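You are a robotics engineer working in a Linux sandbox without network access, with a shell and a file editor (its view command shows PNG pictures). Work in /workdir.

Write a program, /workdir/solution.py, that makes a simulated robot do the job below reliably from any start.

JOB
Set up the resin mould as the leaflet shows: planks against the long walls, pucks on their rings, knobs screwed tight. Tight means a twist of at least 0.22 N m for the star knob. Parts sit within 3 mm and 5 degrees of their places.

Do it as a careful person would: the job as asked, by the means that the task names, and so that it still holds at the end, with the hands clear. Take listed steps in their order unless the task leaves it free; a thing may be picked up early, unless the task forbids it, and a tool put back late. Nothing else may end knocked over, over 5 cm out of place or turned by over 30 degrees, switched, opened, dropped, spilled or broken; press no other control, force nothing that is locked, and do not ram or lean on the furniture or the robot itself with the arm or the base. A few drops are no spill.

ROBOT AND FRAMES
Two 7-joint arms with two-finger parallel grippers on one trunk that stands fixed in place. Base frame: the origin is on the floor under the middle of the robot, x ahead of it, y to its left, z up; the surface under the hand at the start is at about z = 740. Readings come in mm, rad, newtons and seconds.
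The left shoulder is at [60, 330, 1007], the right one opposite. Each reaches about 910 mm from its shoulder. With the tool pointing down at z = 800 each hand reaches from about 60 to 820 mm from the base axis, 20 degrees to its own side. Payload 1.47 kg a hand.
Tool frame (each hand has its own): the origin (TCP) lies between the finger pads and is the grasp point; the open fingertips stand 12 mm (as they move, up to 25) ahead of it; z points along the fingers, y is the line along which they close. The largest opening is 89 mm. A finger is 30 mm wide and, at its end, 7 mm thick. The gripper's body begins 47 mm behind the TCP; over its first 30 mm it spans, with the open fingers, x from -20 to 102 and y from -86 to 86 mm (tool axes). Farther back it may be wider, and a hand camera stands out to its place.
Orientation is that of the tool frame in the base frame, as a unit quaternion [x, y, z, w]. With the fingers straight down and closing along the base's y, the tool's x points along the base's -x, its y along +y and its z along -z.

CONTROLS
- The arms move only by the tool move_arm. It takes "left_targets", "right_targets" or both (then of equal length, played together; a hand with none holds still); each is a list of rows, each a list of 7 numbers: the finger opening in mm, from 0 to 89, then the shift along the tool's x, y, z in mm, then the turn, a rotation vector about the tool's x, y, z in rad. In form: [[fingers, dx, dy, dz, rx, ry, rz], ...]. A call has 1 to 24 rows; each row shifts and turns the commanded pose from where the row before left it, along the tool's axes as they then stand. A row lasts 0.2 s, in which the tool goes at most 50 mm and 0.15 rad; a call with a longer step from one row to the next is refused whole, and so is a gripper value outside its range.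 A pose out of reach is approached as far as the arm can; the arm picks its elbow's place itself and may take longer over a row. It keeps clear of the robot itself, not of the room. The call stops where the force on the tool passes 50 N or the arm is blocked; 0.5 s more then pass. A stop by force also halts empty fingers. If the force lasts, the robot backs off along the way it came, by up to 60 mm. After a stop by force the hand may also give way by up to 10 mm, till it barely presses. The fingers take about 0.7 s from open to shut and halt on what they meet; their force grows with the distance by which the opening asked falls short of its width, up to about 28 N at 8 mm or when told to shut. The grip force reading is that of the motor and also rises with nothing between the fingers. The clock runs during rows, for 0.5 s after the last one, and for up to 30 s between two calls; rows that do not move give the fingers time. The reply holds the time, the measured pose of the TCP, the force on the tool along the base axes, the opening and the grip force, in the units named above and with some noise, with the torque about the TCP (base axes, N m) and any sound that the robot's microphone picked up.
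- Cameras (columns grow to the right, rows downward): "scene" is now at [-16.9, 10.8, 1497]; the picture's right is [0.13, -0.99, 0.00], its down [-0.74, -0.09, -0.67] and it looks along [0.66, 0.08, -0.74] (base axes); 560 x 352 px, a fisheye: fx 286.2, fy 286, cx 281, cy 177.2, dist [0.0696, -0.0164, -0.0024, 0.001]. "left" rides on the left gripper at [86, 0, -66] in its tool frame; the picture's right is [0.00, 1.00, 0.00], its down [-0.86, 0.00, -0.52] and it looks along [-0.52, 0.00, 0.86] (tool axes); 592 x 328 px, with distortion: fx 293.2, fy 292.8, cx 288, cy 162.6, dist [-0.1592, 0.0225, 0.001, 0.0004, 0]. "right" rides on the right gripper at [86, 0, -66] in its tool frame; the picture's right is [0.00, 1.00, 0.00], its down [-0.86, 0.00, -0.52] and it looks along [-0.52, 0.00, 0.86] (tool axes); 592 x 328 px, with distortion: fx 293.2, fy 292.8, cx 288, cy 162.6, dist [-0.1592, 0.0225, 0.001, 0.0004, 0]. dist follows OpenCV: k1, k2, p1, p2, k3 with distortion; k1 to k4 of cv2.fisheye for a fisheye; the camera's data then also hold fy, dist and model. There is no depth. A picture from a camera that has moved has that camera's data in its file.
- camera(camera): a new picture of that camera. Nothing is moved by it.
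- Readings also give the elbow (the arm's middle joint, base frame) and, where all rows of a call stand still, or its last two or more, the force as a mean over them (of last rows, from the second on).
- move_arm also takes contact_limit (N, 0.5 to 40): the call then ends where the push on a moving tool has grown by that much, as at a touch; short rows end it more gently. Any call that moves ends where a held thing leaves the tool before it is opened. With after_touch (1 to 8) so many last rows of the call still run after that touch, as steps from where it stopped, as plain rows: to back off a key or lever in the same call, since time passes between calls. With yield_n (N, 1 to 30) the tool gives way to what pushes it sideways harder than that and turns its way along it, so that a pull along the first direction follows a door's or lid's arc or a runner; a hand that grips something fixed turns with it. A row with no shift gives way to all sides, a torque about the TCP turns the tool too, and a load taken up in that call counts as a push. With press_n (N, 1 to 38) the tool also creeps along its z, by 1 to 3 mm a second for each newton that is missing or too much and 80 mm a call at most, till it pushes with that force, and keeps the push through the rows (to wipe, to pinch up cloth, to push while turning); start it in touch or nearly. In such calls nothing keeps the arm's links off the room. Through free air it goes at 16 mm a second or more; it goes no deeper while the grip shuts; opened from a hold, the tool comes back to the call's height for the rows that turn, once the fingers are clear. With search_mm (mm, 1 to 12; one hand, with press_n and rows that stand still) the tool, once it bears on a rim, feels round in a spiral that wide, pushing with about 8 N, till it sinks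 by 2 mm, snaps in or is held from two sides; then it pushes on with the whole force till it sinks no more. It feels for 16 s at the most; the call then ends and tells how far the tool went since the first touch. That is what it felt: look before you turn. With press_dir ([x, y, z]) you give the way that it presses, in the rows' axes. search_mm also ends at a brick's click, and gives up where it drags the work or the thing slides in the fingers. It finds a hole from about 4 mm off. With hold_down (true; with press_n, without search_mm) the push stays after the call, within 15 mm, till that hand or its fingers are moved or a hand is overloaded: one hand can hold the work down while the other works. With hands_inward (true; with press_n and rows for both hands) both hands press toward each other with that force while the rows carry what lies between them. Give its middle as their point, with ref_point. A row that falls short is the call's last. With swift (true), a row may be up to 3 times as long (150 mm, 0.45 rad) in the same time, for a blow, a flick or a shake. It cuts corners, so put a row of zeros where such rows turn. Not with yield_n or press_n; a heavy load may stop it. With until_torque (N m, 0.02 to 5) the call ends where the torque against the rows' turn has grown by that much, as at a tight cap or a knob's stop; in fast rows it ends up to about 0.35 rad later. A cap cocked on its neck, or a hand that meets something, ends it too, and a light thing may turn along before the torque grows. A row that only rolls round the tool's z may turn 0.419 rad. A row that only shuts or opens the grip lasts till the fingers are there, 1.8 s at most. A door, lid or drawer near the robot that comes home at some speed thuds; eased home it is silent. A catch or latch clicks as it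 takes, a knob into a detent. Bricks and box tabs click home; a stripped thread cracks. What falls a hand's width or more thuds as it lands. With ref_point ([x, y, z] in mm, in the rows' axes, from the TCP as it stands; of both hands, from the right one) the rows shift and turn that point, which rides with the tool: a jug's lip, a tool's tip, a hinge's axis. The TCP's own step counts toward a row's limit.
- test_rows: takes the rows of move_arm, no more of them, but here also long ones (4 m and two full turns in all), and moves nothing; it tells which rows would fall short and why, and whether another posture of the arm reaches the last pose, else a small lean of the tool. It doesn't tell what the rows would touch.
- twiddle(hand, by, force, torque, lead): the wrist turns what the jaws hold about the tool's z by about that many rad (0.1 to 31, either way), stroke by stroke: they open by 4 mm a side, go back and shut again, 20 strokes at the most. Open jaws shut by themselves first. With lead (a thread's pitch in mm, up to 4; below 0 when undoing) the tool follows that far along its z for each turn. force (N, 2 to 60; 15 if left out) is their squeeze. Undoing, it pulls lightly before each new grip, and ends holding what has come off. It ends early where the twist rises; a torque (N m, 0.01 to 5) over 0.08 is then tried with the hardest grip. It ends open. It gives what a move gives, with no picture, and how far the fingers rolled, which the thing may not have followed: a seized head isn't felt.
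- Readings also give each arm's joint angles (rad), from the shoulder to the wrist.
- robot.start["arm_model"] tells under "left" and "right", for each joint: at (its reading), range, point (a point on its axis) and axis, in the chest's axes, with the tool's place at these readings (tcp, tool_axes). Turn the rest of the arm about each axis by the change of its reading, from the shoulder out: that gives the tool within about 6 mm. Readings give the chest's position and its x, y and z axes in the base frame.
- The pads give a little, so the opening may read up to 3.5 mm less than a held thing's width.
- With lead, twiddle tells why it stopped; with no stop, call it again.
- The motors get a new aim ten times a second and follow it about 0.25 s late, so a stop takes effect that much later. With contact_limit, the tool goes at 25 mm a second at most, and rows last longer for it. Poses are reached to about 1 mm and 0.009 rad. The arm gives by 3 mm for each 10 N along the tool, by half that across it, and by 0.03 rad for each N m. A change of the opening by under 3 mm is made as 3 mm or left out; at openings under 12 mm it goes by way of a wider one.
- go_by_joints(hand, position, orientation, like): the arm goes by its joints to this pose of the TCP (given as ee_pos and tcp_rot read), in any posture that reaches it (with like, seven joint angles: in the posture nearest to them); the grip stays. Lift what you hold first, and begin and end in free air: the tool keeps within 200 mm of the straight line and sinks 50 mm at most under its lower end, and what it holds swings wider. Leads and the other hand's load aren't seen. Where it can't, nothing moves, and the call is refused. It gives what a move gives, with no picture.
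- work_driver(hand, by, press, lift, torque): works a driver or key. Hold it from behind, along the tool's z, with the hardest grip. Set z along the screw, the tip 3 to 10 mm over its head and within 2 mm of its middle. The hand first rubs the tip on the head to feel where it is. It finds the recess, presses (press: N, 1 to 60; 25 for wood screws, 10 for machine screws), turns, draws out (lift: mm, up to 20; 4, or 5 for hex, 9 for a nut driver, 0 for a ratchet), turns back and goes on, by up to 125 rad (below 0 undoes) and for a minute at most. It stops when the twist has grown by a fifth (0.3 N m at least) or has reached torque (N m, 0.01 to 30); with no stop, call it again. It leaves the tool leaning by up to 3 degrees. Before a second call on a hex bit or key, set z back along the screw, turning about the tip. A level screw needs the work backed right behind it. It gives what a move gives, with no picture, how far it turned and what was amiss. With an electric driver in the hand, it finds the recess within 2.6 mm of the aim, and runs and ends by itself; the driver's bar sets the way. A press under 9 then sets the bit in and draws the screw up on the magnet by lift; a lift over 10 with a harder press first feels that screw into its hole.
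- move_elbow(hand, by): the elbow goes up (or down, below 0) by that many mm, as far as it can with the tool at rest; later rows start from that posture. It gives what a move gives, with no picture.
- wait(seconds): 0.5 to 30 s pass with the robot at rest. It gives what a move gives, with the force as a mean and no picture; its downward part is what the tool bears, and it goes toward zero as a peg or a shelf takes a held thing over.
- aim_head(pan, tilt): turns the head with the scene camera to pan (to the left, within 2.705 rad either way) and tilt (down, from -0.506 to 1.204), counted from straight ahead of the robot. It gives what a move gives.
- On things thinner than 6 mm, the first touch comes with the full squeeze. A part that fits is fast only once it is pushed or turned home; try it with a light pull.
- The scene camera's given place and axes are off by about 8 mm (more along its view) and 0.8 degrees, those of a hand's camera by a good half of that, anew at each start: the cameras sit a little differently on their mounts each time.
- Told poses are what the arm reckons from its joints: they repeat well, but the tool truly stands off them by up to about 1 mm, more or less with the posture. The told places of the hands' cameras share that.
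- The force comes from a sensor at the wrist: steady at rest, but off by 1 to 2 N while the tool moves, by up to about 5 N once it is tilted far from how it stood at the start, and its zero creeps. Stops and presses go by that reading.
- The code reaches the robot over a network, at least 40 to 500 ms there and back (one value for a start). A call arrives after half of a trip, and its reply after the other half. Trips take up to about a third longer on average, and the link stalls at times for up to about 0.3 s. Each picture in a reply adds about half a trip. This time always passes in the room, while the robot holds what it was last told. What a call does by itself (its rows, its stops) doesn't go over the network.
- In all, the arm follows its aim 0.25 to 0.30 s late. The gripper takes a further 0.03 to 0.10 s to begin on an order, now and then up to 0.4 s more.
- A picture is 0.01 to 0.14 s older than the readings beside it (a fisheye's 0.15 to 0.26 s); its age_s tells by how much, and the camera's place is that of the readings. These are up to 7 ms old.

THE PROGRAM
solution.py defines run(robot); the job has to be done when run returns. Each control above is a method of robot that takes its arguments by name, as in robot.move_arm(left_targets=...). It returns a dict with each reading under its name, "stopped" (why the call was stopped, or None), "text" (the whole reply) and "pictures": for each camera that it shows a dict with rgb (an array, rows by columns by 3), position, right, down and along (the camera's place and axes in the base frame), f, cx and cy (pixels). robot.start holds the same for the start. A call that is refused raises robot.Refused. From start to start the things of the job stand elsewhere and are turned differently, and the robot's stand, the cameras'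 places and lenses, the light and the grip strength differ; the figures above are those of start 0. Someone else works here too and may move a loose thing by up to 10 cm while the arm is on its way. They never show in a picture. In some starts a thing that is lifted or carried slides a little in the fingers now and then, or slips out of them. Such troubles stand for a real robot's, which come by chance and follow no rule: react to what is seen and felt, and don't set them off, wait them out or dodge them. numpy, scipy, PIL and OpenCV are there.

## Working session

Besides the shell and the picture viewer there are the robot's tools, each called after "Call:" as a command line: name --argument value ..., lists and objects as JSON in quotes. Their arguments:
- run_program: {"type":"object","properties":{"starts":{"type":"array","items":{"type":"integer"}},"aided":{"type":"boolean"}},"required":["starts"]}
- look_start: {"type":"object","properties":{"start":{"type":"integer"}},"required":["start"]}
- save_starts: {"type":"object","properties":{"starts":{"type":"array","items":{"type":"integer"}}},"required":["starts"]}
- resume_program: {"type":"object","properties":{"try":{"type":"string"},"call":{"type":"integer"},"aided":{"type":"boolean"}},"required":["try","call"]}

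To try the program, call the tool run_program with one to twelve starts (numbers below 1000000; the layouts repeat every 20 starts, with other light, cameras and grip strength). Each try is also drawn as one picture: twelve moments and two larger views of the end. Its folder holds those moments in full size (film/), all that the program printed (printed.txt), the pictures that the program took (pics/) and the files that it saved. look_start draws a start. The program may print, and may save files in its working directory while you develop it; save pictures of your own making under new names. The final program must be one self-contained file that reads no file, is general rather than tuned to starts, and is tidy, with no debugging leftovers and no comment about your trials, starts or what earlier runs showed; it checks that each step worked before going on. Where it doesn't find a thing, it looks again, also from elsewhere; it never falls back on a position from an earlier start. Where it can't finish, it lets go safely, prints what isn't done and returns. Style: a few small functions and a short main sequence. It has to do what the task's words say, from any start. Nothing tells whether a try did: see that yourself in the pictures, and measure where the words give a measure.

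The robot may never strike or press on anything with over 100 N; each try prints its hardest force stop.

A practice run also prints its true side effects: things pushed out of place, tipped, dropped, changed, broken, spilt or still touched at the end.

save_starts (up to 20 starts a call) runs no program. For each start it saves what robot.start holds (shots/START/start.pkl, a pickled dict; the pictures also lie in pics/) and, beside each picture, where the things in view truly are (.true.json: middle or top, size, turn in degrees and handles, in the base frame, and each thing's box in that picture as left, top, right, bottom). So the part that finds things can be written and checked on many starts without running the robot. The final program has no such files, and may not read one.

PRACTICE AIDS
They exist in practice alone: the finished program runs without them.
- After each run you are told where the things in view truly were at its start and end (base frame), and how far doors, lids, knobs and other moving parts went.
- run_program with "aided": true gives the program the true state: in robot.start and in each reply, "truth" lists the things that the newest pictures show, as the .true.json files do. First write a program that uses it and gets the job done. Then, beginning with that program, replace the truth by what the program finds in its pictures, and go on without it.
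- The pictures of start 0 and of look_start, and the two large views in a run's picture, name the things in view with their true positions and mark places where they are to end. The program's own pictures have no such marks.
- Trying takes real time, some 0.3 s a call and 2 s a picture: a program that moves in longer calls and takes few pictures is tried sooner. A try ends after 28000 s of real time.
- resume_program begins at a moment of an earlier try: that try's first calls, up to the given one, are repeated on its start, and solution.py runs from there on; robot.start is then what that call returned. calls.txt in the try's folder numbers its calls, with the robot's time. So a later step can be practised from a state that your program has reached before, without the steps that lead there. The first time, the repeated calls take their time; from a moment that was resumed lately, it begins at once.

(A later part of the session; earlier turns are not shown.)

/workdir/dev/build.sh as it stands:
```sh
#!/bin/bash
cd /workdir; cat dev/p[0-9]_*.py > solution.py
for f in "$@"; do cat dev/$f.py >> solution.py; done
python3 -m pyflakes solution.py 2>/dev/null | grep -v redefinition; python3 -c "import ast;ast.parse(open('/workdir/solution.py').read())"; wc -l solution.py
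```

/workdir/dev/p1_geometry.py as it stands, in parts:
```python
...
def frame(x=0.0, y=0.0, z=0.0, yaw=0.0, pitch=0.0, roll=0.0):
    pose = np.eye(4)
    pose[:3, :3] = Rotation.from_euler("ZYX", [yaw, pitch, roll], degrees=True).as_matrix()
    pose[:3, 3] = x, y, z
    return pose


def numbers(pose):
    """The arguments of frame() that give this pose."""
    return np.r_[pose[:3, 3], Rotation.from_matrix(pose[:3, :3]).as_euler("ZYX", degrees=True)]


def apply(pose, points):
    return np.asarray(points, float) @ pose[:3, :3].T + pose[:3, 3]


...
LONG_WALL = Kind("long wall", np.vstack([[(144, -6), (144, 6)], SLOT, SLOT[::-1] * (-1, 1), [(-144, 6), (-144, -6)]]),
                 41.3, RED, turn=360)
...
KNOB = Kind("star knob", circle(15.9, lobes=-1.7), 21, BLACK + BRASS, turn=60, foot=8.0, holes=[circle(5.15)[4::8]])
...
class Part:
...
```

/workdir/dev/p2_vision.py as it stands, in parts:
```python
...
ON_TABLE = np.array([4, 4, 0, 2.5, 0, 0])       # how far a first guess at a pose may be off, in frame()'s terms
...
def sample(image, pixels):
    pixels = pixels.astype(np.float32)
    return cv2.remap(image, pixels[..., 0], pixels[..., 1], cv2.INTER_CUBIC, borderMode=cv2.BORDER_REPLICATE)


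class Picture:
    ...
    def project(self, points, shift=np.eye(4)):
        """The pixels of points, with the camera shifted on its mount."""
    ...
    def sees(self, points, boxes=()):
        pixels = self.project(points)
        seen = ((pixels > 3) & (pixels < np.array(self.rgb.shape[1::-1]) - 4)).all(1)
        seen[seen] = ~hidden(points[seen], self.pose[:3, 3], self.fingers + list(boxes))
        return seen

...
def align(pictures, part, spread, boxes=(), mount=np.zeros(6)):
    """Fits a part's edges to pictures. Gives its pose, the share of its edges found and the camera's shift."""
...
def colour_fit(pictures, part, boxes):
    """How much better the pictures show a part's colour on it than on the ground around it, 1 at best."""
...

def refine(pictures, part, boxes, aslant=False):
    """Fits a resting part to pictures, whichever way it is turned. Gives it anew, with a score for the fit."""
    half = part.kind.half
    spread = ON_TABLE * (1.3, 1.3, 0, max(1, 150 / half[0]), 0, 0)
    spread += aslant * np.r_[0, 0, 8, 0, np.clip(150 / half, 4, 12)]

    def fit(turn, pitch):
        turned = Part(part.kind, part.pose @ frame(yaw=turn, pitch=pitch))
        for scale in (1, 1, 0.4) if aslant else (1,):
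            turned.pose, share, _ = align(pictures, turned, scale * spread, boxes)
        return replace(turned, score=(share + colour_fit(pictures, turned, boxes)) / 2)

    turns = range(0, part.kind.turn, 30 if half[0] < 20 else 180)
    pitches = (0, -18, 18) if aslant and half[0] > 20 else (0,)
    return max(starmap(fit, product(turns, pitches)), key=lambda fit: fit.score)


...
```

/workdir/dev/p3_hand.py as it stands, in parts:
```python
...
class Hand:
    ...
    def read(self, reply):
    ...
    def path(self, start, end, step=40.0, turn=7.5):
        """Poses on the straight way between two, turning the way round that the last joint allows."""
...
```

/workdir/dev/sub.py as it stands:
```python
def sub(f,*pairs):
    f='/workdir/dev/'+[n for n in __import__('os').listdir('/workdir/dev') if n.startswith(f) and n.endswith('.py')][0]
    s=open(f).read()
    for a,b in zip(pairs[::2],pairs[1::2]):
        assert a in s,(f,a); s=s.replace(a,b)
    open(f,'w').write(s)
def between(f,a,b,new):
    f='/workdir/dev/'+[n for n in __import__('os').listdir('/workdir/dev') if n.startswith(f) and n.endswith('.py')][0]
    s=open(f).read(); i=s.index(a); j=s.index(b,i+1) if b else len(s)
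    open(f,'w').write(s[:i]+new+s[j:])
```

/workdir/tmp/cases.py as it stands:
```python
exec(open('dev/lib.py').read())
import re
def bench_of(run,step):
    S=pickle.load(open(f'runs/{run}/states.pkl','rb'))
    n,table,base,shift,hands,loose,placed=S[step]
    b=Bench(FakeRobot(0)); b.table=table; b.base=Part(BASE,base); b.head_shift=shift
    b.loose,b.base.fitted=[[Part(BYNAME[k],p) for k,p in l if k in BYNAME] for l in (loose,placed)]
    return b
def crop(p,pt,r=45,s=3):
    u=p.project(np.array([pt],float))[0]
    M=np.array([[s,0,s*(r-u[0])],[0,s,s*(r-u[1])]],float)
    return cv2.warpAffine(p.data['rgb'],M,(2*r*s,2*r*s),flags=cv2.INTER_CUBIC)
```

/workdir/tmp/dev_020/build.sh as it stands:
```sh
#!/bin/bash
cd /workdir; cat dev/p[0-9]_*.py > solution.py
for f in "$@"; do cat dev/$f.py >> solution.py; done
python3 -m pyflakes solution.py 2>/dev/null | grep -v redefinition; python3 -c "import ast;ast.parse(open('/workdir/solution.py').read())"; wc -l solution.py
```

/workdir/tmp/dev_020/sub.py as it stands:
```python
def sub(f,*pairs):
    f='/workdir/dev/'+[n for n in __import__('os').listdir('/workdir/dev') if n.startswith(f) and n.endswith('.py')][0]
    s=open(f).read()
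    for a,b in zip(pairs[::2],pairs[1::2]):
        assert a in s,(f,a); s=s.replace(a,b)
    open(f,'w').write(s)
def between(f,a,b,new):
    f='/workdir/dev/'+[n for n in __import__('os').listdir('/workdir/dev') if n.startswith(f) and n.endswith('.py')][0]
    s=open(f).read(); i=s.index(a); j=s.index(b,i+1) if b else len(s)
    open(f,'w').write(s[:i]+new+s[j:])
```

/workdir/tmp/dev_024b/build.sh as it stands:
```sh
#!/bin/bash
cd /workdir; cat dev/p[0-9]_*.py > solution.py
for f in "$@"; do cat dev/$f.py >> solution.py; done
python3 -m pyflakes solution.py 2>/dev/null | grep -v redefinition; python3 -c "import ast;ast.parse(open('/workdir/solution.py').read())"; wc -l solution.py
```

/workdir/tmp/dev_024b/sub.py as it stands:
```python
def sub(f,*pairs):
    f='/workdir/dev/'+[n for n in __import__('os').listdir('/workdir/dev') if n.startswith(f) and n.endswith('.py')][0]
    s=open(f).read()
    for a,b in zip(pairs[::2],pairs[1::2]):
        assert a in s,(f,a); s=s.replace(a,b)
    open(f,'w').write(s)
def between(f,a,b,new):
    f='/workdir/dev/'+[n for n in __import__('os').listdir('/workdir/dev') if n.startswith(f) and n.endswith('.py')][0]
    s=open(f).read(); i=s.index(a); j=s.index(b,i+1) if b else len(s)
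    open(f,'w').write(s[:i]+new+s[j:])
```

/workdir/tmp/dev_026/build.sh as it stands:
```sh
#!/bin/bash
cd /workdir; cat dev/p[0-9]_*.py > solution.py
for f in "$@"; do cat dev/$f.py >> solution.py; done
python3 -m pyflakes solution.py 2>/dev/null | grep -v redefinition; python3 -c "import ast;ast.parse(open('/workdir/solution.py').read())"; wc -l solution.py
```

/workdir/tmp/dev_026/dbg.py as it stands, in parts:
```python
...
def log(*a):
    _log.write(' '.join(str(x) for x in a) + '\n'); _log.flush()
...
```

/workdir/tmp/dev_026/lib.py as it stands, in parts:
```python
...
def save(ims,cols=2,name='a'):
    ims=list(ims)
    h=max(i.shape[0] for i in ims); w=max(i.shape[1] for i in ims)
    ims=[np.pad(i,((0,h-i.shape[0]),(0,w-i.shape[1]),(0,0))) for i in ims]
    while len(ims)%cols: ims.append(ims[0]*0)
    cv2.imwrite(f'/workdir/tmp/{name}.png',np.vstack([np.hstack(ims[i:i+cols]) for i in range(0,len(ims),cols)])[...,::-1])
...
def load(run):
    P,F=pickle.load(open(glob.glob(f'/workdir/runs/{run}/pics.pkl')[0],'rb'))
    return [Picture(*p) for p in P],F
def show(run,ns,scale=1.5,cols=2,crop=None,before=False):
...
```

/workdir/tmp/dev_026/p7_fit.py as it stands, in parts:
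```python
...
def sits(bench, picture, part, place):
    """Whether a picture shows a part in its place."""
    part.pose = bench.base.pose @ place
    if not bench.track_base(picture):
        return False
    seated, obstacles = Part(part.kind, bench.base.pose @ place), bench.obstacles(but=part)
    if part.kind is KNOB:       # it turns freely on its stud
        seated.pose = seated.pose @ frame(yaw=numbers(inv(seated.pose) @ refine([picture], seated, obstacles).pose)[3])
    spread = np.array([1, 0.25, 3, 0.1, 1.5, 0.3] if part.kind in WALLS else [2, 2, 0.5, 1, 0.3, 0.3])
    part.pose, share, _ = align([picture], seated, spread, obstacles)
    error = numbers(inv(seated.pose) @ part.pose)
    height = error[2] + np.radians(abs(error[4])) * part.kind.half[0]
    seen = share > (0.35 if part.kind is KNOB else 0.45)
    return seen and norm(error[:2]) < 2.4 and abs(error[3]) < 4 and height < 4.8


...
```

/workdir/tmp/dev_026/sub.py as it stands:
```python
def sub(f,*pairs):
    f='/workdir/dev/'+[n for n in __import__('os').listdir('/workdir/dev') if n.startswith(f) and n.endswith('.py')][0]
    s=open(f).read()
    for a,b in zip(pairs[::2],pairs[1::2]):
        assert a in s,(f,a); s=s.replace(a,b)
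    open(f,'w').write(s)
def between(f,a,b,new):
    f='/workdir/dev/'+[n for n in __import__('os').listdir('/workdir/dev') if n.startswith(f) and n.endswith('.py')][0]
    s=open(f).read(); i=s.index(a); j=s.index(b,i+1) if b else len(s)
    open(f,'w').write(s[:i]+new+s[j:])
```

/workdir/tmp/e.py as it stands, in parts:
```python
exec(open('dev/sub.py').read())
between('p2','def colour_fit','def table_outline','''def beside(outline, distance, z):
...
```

```bash
cd /workdir; python3 - <<'E'
exec(open('tmp/cases.py').read())
show('029_start64',[16,17,18,23],scale=1.6)
E
```

```text
(no output)
```

View /workdir/tmp/a.png

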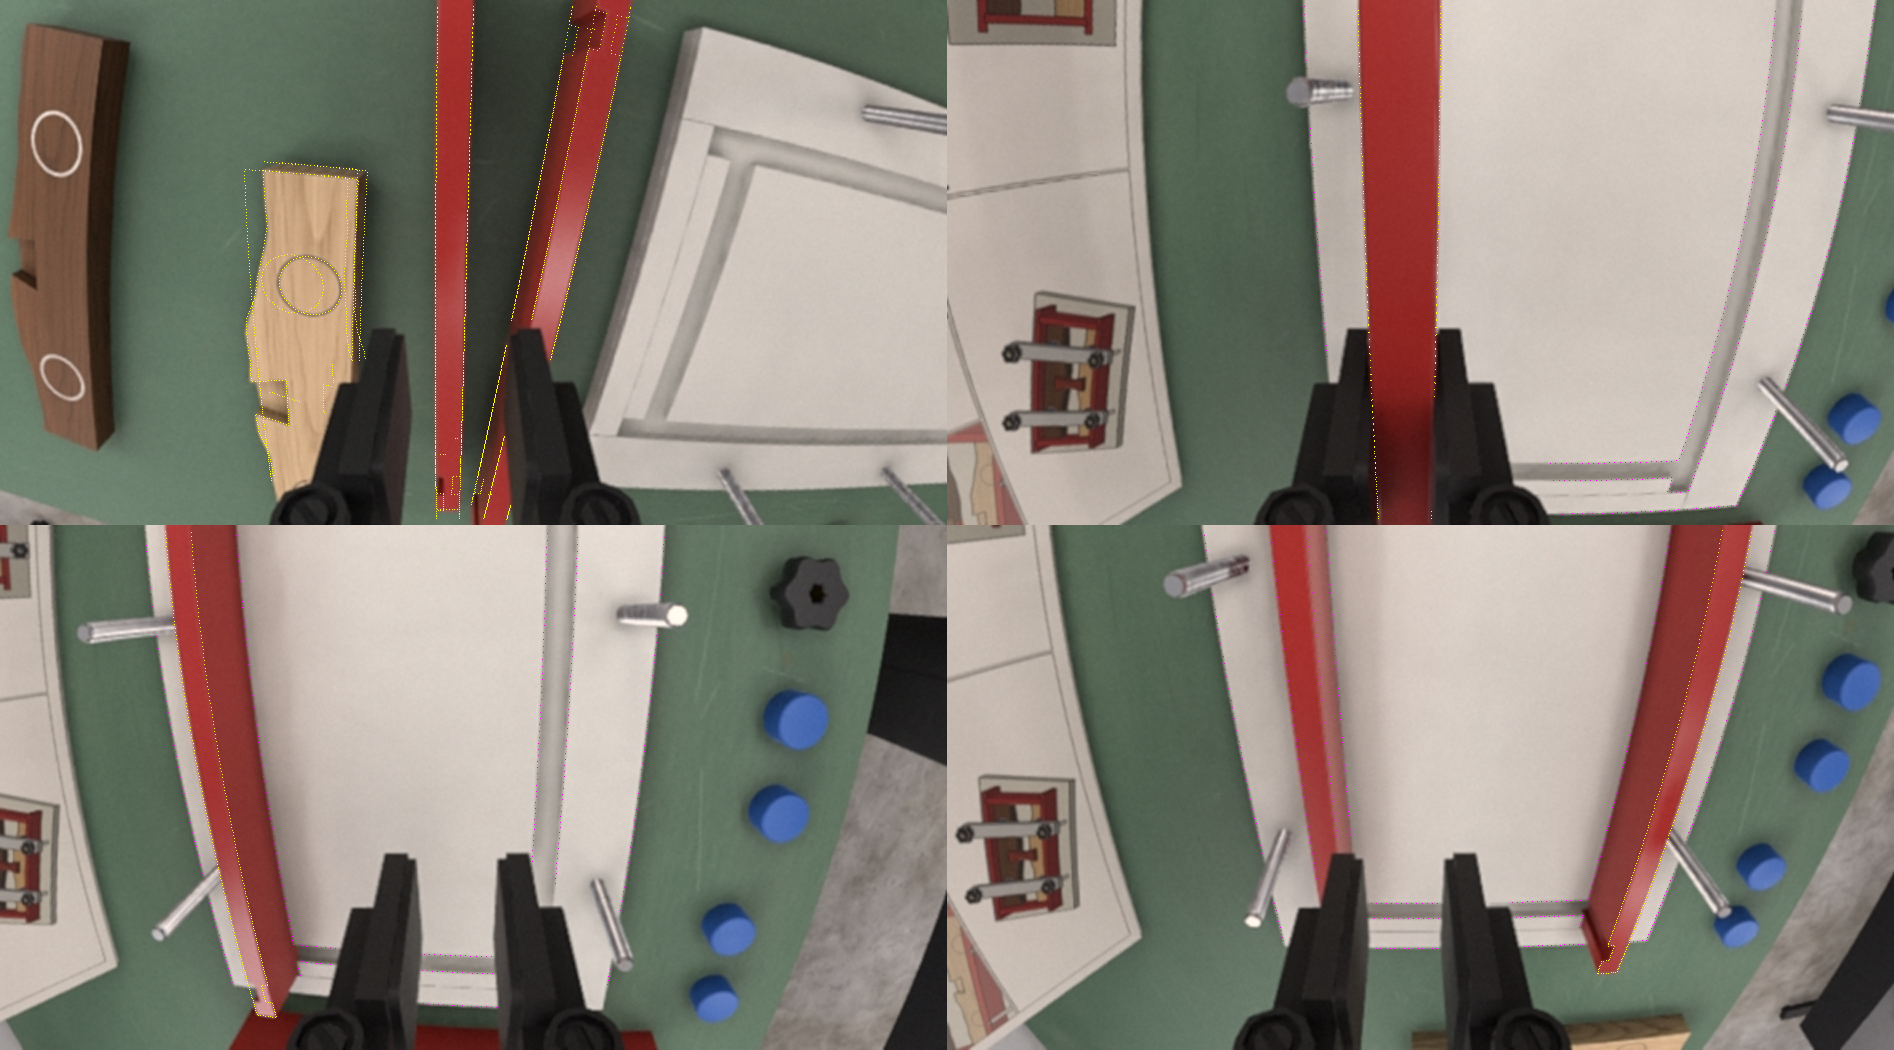

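```bash
cd /workdir; cat > tmp/slot.py <<'E'
exec(open('tmp/cases.py').read())
import os
# collect close looks at long walls: (run, n, pose)
cases=[]
for d in sorted(glob.glob('runs/02[2-9]_start*')):
    run=d.split('/')[-1]
    if not os.path.exists(d+'/pics.pkl') or not os.path.exists(d+'/log.txt'): continue
    L=open(d+'/log.txt').read().split('\n')
    try: P,F=pickle.load(open(d+'/pics.pkl','rb'))
    except Exception as e: continue
    ns=[]
    step=0
    for l in L:
        if l.startswith('STEP'): step=int(l.split()[1])
        m=re.match(r'   refine (\d+) long wall \[(.*?)\]',l)
        if m and step in (1,2): ns.append((int(m[1]),[float(v) for v in m[2].split()]))
    seen={}
    for f in F:
        if f[1]=='long wall' and f[0] in [n for n,_ in ns] and f[4][0]>4 and f[4][2]==0:
            seen.setdefault(f[0],[]).append(f)
    for n,fs in seen.items():
        for i in range(0,len(fs)-1,2):
            cases.append((run,n,[P[n-1],P[n]],fs[i],fs[i+1]))
pickle.dump(cases,open('tmp/slotcases.pkl','wb'))
print(len(cases))
E
python3 tmp/slot.py
python3 - <<'E'
import os; os.chdir('/workdir')
exec(open('tmp/cases.py').read())
cases=pickle.load(open('tmp/slotcases.pkl','rb'))
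out=[]
for run,n,ps,a,b in cases:
    ps=[Picture(*p) for p in ps]
    sa,sb=a[6],b[6]
    ca,cb=[colour_fit(ps,Part(LONG_WALL,f[3]),f[5]) for f in (a,b)]
    out.append((abs(sa+ca-sb-cb)/2,run,n,sa,sb,ca,cb,norm((a[3]-b[3])[:2,3])))
for o in sorted(out)[:40]: print(o[1],o[2],np.round(o[:1]+o[3:],3).tolist())
E
```

```text
177
022_start18 21 [0.001, 0.325, 0.307, -0.542, -0.526, 0.003]
022_start18 21 [0.002, 0.368, 0.364, -0.031, -0.031, 1.576]
022_start18 33 [0.006, 0.449, 0.439, -0.625, -0.627, 0.007]
022_start18 35 [0.007, 0.38, 0.393, -0.988, -0.988, 0.008]
022_start18 27 [0.009, 0.33, 0.348, 0.006, 0.005, 0.003]
025_start47 20 [0.009, 0.365, 0.322, -0.027, -0.003, 3.914]
023_start1 22 [0.01, 0.555, 0.536, 0.0, 0.0, 2.239]
024_start34 34 [0.012, 0.504, 0.479, -0.947, -0.945, 0.063]
023_start1 15 [0.012, 0.189, 0.212, 0.0, 0.0, 1.478]
026_start59 21 [0.012, 0.807, 0.766, 0.979, 0.994, 0.153]
025_start45 21 [0.016, 0.888, 0.856, 0.995, 0.995, 0.036]
026_start55 16 [0.018, 0.939, 0.916, 0.993, 0.98, 0.104]
026_start50 30 [0.018, 0.107, 0.163, 0.013, -0.006, 10.171]
026_start50 19 [0.021, 0.189, 0.248, 0.022, 0.005, 1.889]
023_start1 22 [0.024, 0.95, 0.902, 0.992, 0.992, 0.118]
025_start47 26 [0.025, 0.961, 0.912, 0.989, 0.988, 0.067]
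025_start42 16 [0.026, 0.918, 0.867, 0.994, 0.992, 0.104]
026_start59 16 [0.033, 0.905, 0.855, 0.992, 0.977, 0.012]
026_start52 16 [0.033, 0.765, 0.696, 0.991, 0.994, 0.044]
024_start34 53 [0.034, 0.398, 0.341, -0.427, -0.438, 4.913]
023_start13 15 [0.04, 0.985, 0.906, 0.99, 0.99, 0.102]
029_start65 16 [0.041, 0.825, 0.926, 0.993, 0.975, 0.043]
029_start68 16 [0.042, 0.941, 0.873, 0.994, 0.978, 0.074]
026_start51 16 [0.044, 0.927, 0.834, 0.985, 0.99, 0.249]
025_start47 22 [0.044, 0.819, 0.733, 0.973, 0.972, 0.014]
026_start59 16 [0.045, 0.873, 0.793, 0.994, 0.984, 0.005]
026_start50 27 [0.051, 0.82, 0.722, 0.991, 0.987, 0.033]
023_start5 15 [0.051, 0.883, 0.973, 0.98, 0.993, 0.096]
025_start43 16 [0.052, 0.818, 0.916, 0.991, 0.995, 0.299]
029_start66 21 [0.053, 0.808, 0.929, 0.994, 0.98, 0.107]
026_start56 21 [0.054, 0.926, 0.817, 0.992, 0.993, 0.134]
029_start65 16 [0.054, 0.939, 0.845, 0.993, 0.979, 0.013]
026_start54 16 [0.055, 0.818, 0.93, 0.992, 0.99, 0.028]
024_start35 21 [0.055, 0.795, 0.93, 0.994, 0.969, 0.011]
023_start5 20 [0.055, 0.798, 0.909, 0.99, 0.988, 0.009]
025_start45 16 [0.056, 0.764, 0.903, 0.994, 0.966, 0.019]
025_start47 20 [0.057, 0.689, 0.802, 0.993, 0.993, 0.136]
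025_start46 16 [0.057, 0.921, 0.791, 0.979, 0.994, 0.089]
029_start72 21 [0.058, 0.943, 0.828, 0.994, 0.994, 0.11]
022_start18 46 [0.058, 0.811, 0.927, 0.994, 0.994, 0.147]
```

```bash
cd /workdir; python3 - <<'E'
exec(open('tmp/cases.py').read())
cases=pickle.load(open('tmp/slotcases.pkl','rb'))
ims=[]
for run,n,ps,a,b in cases:
    if run=='029_start64' and n==16:
        ps=[Picture(*p) for p in ps]
        ca,cb=[colour_fit(ps,Part(LONG_WALL,f[3]),f[5]) for f in (a,b)]
        print(a[6],b[6],ca,cb,numbers(a[3]),numbers(b[3]))
        for p in ps:
            for x in (126,-126):
                ims.append(crop(p,apply(a[3],(x,0,41)),30,5))
save(ims,4)
E
```

```text
0.6616117850953206 0.9080882352941176 0.9921875 0.9921259842519685 [590.97 163.61 740.   174.2   -0.     0.  ] [591.02 163.61 740.    -5.8   -0.    -0.  ]
0.8022696873432538 0.6845520082389289 0.9727697705088796 0.9446482762481923 [ 636.39  202.13  740.   -178.91   -0.      0.  ] [624.06 201.9  740.     1.1    0.    -0.  ]
```

View /workdir/tmp/a.png

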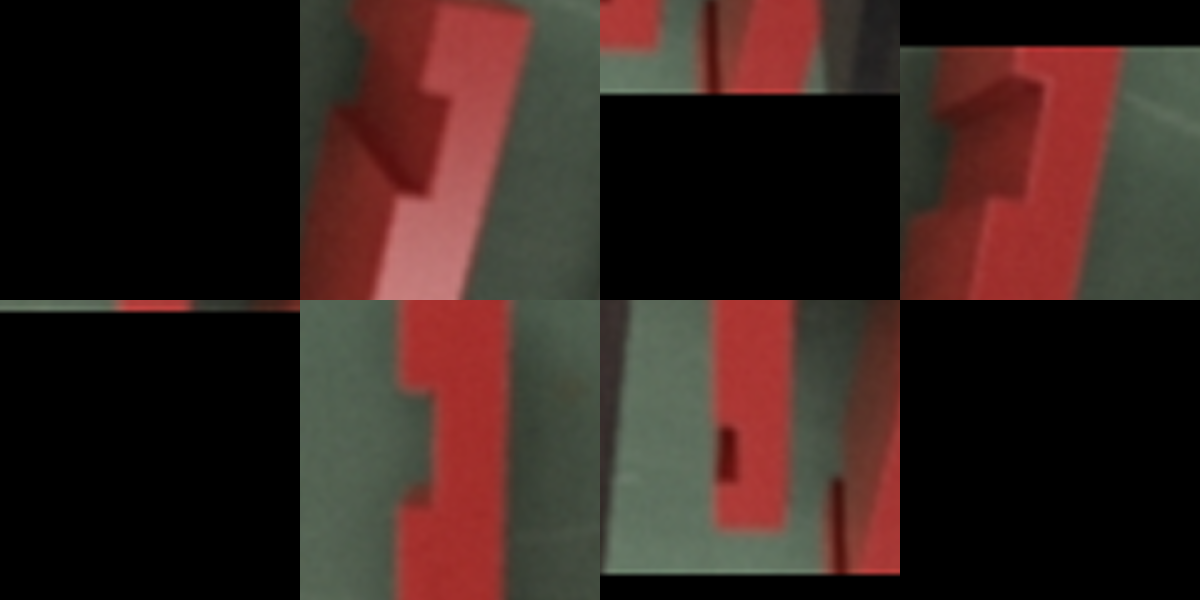

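```bash
cd /workdir; cat > tmp/slot2.py <<'E'
exec(open('tmp/cases.py').read())
import os
def notch(pictures, wall, boxes):
    total=0; n=0
    for picture,end in product(pictures,(1,-1)):
        points=apply(wall.pose,list(product(end*np.array([126,113]),(4,-4),[wall.kind.height])))
        if picture.sees(points,boxes).all():
            slot,plain,a,b=sample(picture.rgb,picture.project(points)[None])[0]
            total+=norm(slot-a)-norm(plain-b); n+=1
    return total,n
if __name__=='__main__':
    cases=pickle.load(open('tmp/slotcases.pkl','rb'))
    out=[]
    for run,n,ps,a,b in cases:
        if max(a[6],b[6])<0.6: continue
        ps=[Picture(*p) for p in ps]
        f=max((a,b),key=lambda f:f[6])
        out.append((notch(ps,Part(LONG_WALL,f[3]),f[5]),run,n,round(a[6],2),round(b[6],2)))
    print(len(out))
    for o in sorted(out)[:20]: print(o)
    print('checks')
    out=[]
    for d in sorted(glob.glob('runs/02[5-9]_start*')):
        if not os.path.exists(d+'/pics.pkl'): continue
        P,F=pickle.load(open(d+'/pics.pkl','rb'))
        for f in F:
            if f[1]=='long wall' and abs(f[4][0]-1)<1e-6 and f[4][2]==3:
                out.append((notch([Picture(*P[f[0]])],Part(LONG_WALL,f[3]),f[5]),d[5:],f[0],round(f[6],2)))
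    print(len(out))
    for o in sorted(out)[:25]: print(o)
E
python3 tmp/slot2.py
```

```text
148
((np.float32(-192.7525), 2), '029_start64', 16, np.float64(0.8), np.float64(0.68))
((np.float32(-67.46485), 1), '029_start68', 16, np.float64(0.75), np.float64(0.84))
((np.float32(36.140846), 1), '025_start49', 16, np.float64(0.78), np.float64(0.92))
((np.float32(36.52492), 1), '023_start1', 15, np.float64(0.92), np.float64(0.79))
((np.float32(38.766598), 1), '025_start40', 16, np.float64(0.94), np.float64(0.79))
((np.float32(45.356064), 1), '024_start34', 16, np.float64(0.78), np.float64(0.98))
((np.float32(54.852333), 1), '025_start48', 16, np.float64(0.97), np.float64(0.81))
((np.float32(56.502617), 1), '022_start16', 19, np.float64(0.78), np.float64(0.95))
((np.float32(59.98027), 1), '025_start45', 16, np.float64(0.7), np.float64(0.92))
((np.float32(66.17276), 1), '029_start68', 20, np.float64(0.98), np.float64(0.82))
((np.float32(67.25875), 1), '025_start47', 26, np.float64(0.96), np.float64(0.91))
((np.float32(67.357544), 1), '025_start47', 28, np.float64(0.96), np.float64(0.82))
((np.float32(68.90583), 1), '026_start58', 16, np.float64(0.86), np.float64(0.73))
((np.float32(70.3604), 1), '026_start57', 16, np.float64(0.94), np.float64(0.82))
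((np.float32(74.48612), 1), '026_start51', 16, np.float64(0.77), np.float64(0.93))
((np.float32(74.77292), 1), '029_start77', 16, np.float64(0.83), np.float64(0.94))
((np.float32(75.69743), 1), '024_start35', 16, np.float64(0.9), np.float64(0.79))
((np.float32(75.74855), 1), '025_start48', 16, np.float64(0.92), np.float64(0.8))
((np.float32(77.59733), 1), '024_start31', 18, np.float64(0.89), np.float64(0.8))
((np.float32(79.201675), 1), '029_start72', 16, np.float64(0.94), np.float64(0.81))
checks
63
((np.float32(-125.508835), 1), '029_start64', 18, np.float64(0.92))
((0, 0), '026_start56', 23, np.float64(0.68))
((np.float32(19.504877), 1), '025_start48', 18, np.float64(1.0))
((np.float32(24.959103), 1), '025_start49', 18, np.float64(0.99))
((np.float32(29.439425), 1), '026_start51', 18, np.float64(0.99))
((np.float32(36.96085), 1), '025_start47', 33, np.float64(1.0))
((np.float32(39.624557), 1), '026_start53', 18, np.float64(1.0))
((np.float32(45.684082), 1), '026_start56', 18, np.float64(0.99))
((np.float32(46.994896), 1), '026_start55', 20, np.float64(0.99))
((np.float32(48.999687), 1), '025_start41', 20, np.float64(1.0))
((np.float32(50.288437), 1), '025_start45', 18, np.float64(0.99))
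((np.float32(52.53575), 1), '025_start42', 20, np.float64(0.99))
((np.float32(53.009563), 1), '026_start57', 18, np.float64(0.91))
((np.float32(58.530045), 1), '026_start50', 38, np.float64(1.0))
((np.float32(61.852837), 1), '026_start55', 21, np.float64(0.99))
((np.float32(64.31445), 1), '029_start72', 18, np.float64(1.0))
((np.float32(66.628105), 1), '025_start49', 23, np.float64(0.98))
((np.float32(66.92654), 1), '029_start74', 18, np.float64(0.99))
((np.float32(67.128), 1), '025_start40', 18, np.float64(0.99))
((np.float32(68.82688), 1), '025_start42', 25, np.float64(0.93))
((np.float32(68.94415), 1), '029_start70', 23, np.float64(0.95))
((np.float32(70.318886), 1), '025_start46', 18, np.float64(0.99))
((np.float32(71.00887), 1), '026_start55', 28, np.float64(1.0))
((np.float32(71.48577), 1), '025_start48', 23, np.float64(0.97))
((np.float32(72.22094), 1), '025_start44', 18, np.float64(1.0))
```

```bash
cd /workdir; python3 - <<'E'
exec(open('dev/sub.py').read())
sub('p2','''def refine(pictures, part, boxes, aslant=False):''','''def is_reversed(pictures, part, boxes):
    """Whether a part is a long wall whose top is notched on the side that its pose takes to be plain."""
    contrast = 0.0
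    for picture, end in product(pictures, (1, -1) if part.kind is LONG_WALL else ()):
        points = apply(part.pose, list(product((126 * end, 113 * end), (4, -4), [LONG_WALL.height])))
        if picture.sees(points, boxes).all():
            at_slot, beside_slot = sample(picture.rgb, picture.project(points).reshape(2, 2, 2))
            contrast += norm(at_slot - beside_slot, axis=1) @ (-1, 1)
    return contrast > 15


def refine(pictures, part, boxes, aslant=False):''')
sub('p2','''    return max(starmap(fit, product(turns, pitches)), key=lambda fit: fit.score)
''','''    best = max(starmap(fit, product(turns, pitches)), key=lambda fit: fit.score)
    return replace(best, pose=best.pose @ frame(yaw=180 * is_reversed(pictures, best, boxes)))
''')
sub('p7','''    seen = share > (0.35 if part.kind is KNOB else 0.45)
''','''    seen = share > (0.35 if part.kind is KNOB else 0.45) and not is_reversed([picture], part, obstacles)
''')
E
python3 - <<'E'
import os; os.chdir('/workdir')
exec(open('tmp/cases.py').read())
cases=pickle.load(open('tmp/slotcases.pkl','rb'))
for run,n,ps,a,b in cases:
    if max(a[6],b[6])<0.6: continue
    ps=[Picture(*p) for p in ps]
    f=max((a,b),key=lambda f:f[6])
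    if is_reversed(ps,Part(LONG_WALL,f[3]),f[5]):
        r=refine(ps,Part(LONG_WALL,a[2]),f[5]); print(run,n,numbers(f[3]),numbers(r.pose),r.score, align(ps,r,ON_TABLE*0.3,f[5])[1], numbers(align(ps,r,ON_TABLE*0.3,f[5])[0]))
E
```

```text
029_start64 16 [ 636.39  202.13  740.   -178.91   -0.      0.  ] [636.39 202.13 740.     1.09   0.    -0.  ] 0.8875197289260667 0.9362265688671556 [636.37 202.13 740.     1.08   0.     0.  ]
029_start68 16 [592.36 161.85 740.   174.     0.     0.  ] [592.36 161.85 740.    -6.    -0.    -0.  ] 0.9116013122119373 0.9197818321000255 [592.34 161.85 740.    -6.     0.    -0.  ]
```

```bash
cd /workdir; dev/build.sh dbg; cp -r dev tmp/dev_030
```

```text
1639 solution.py
```

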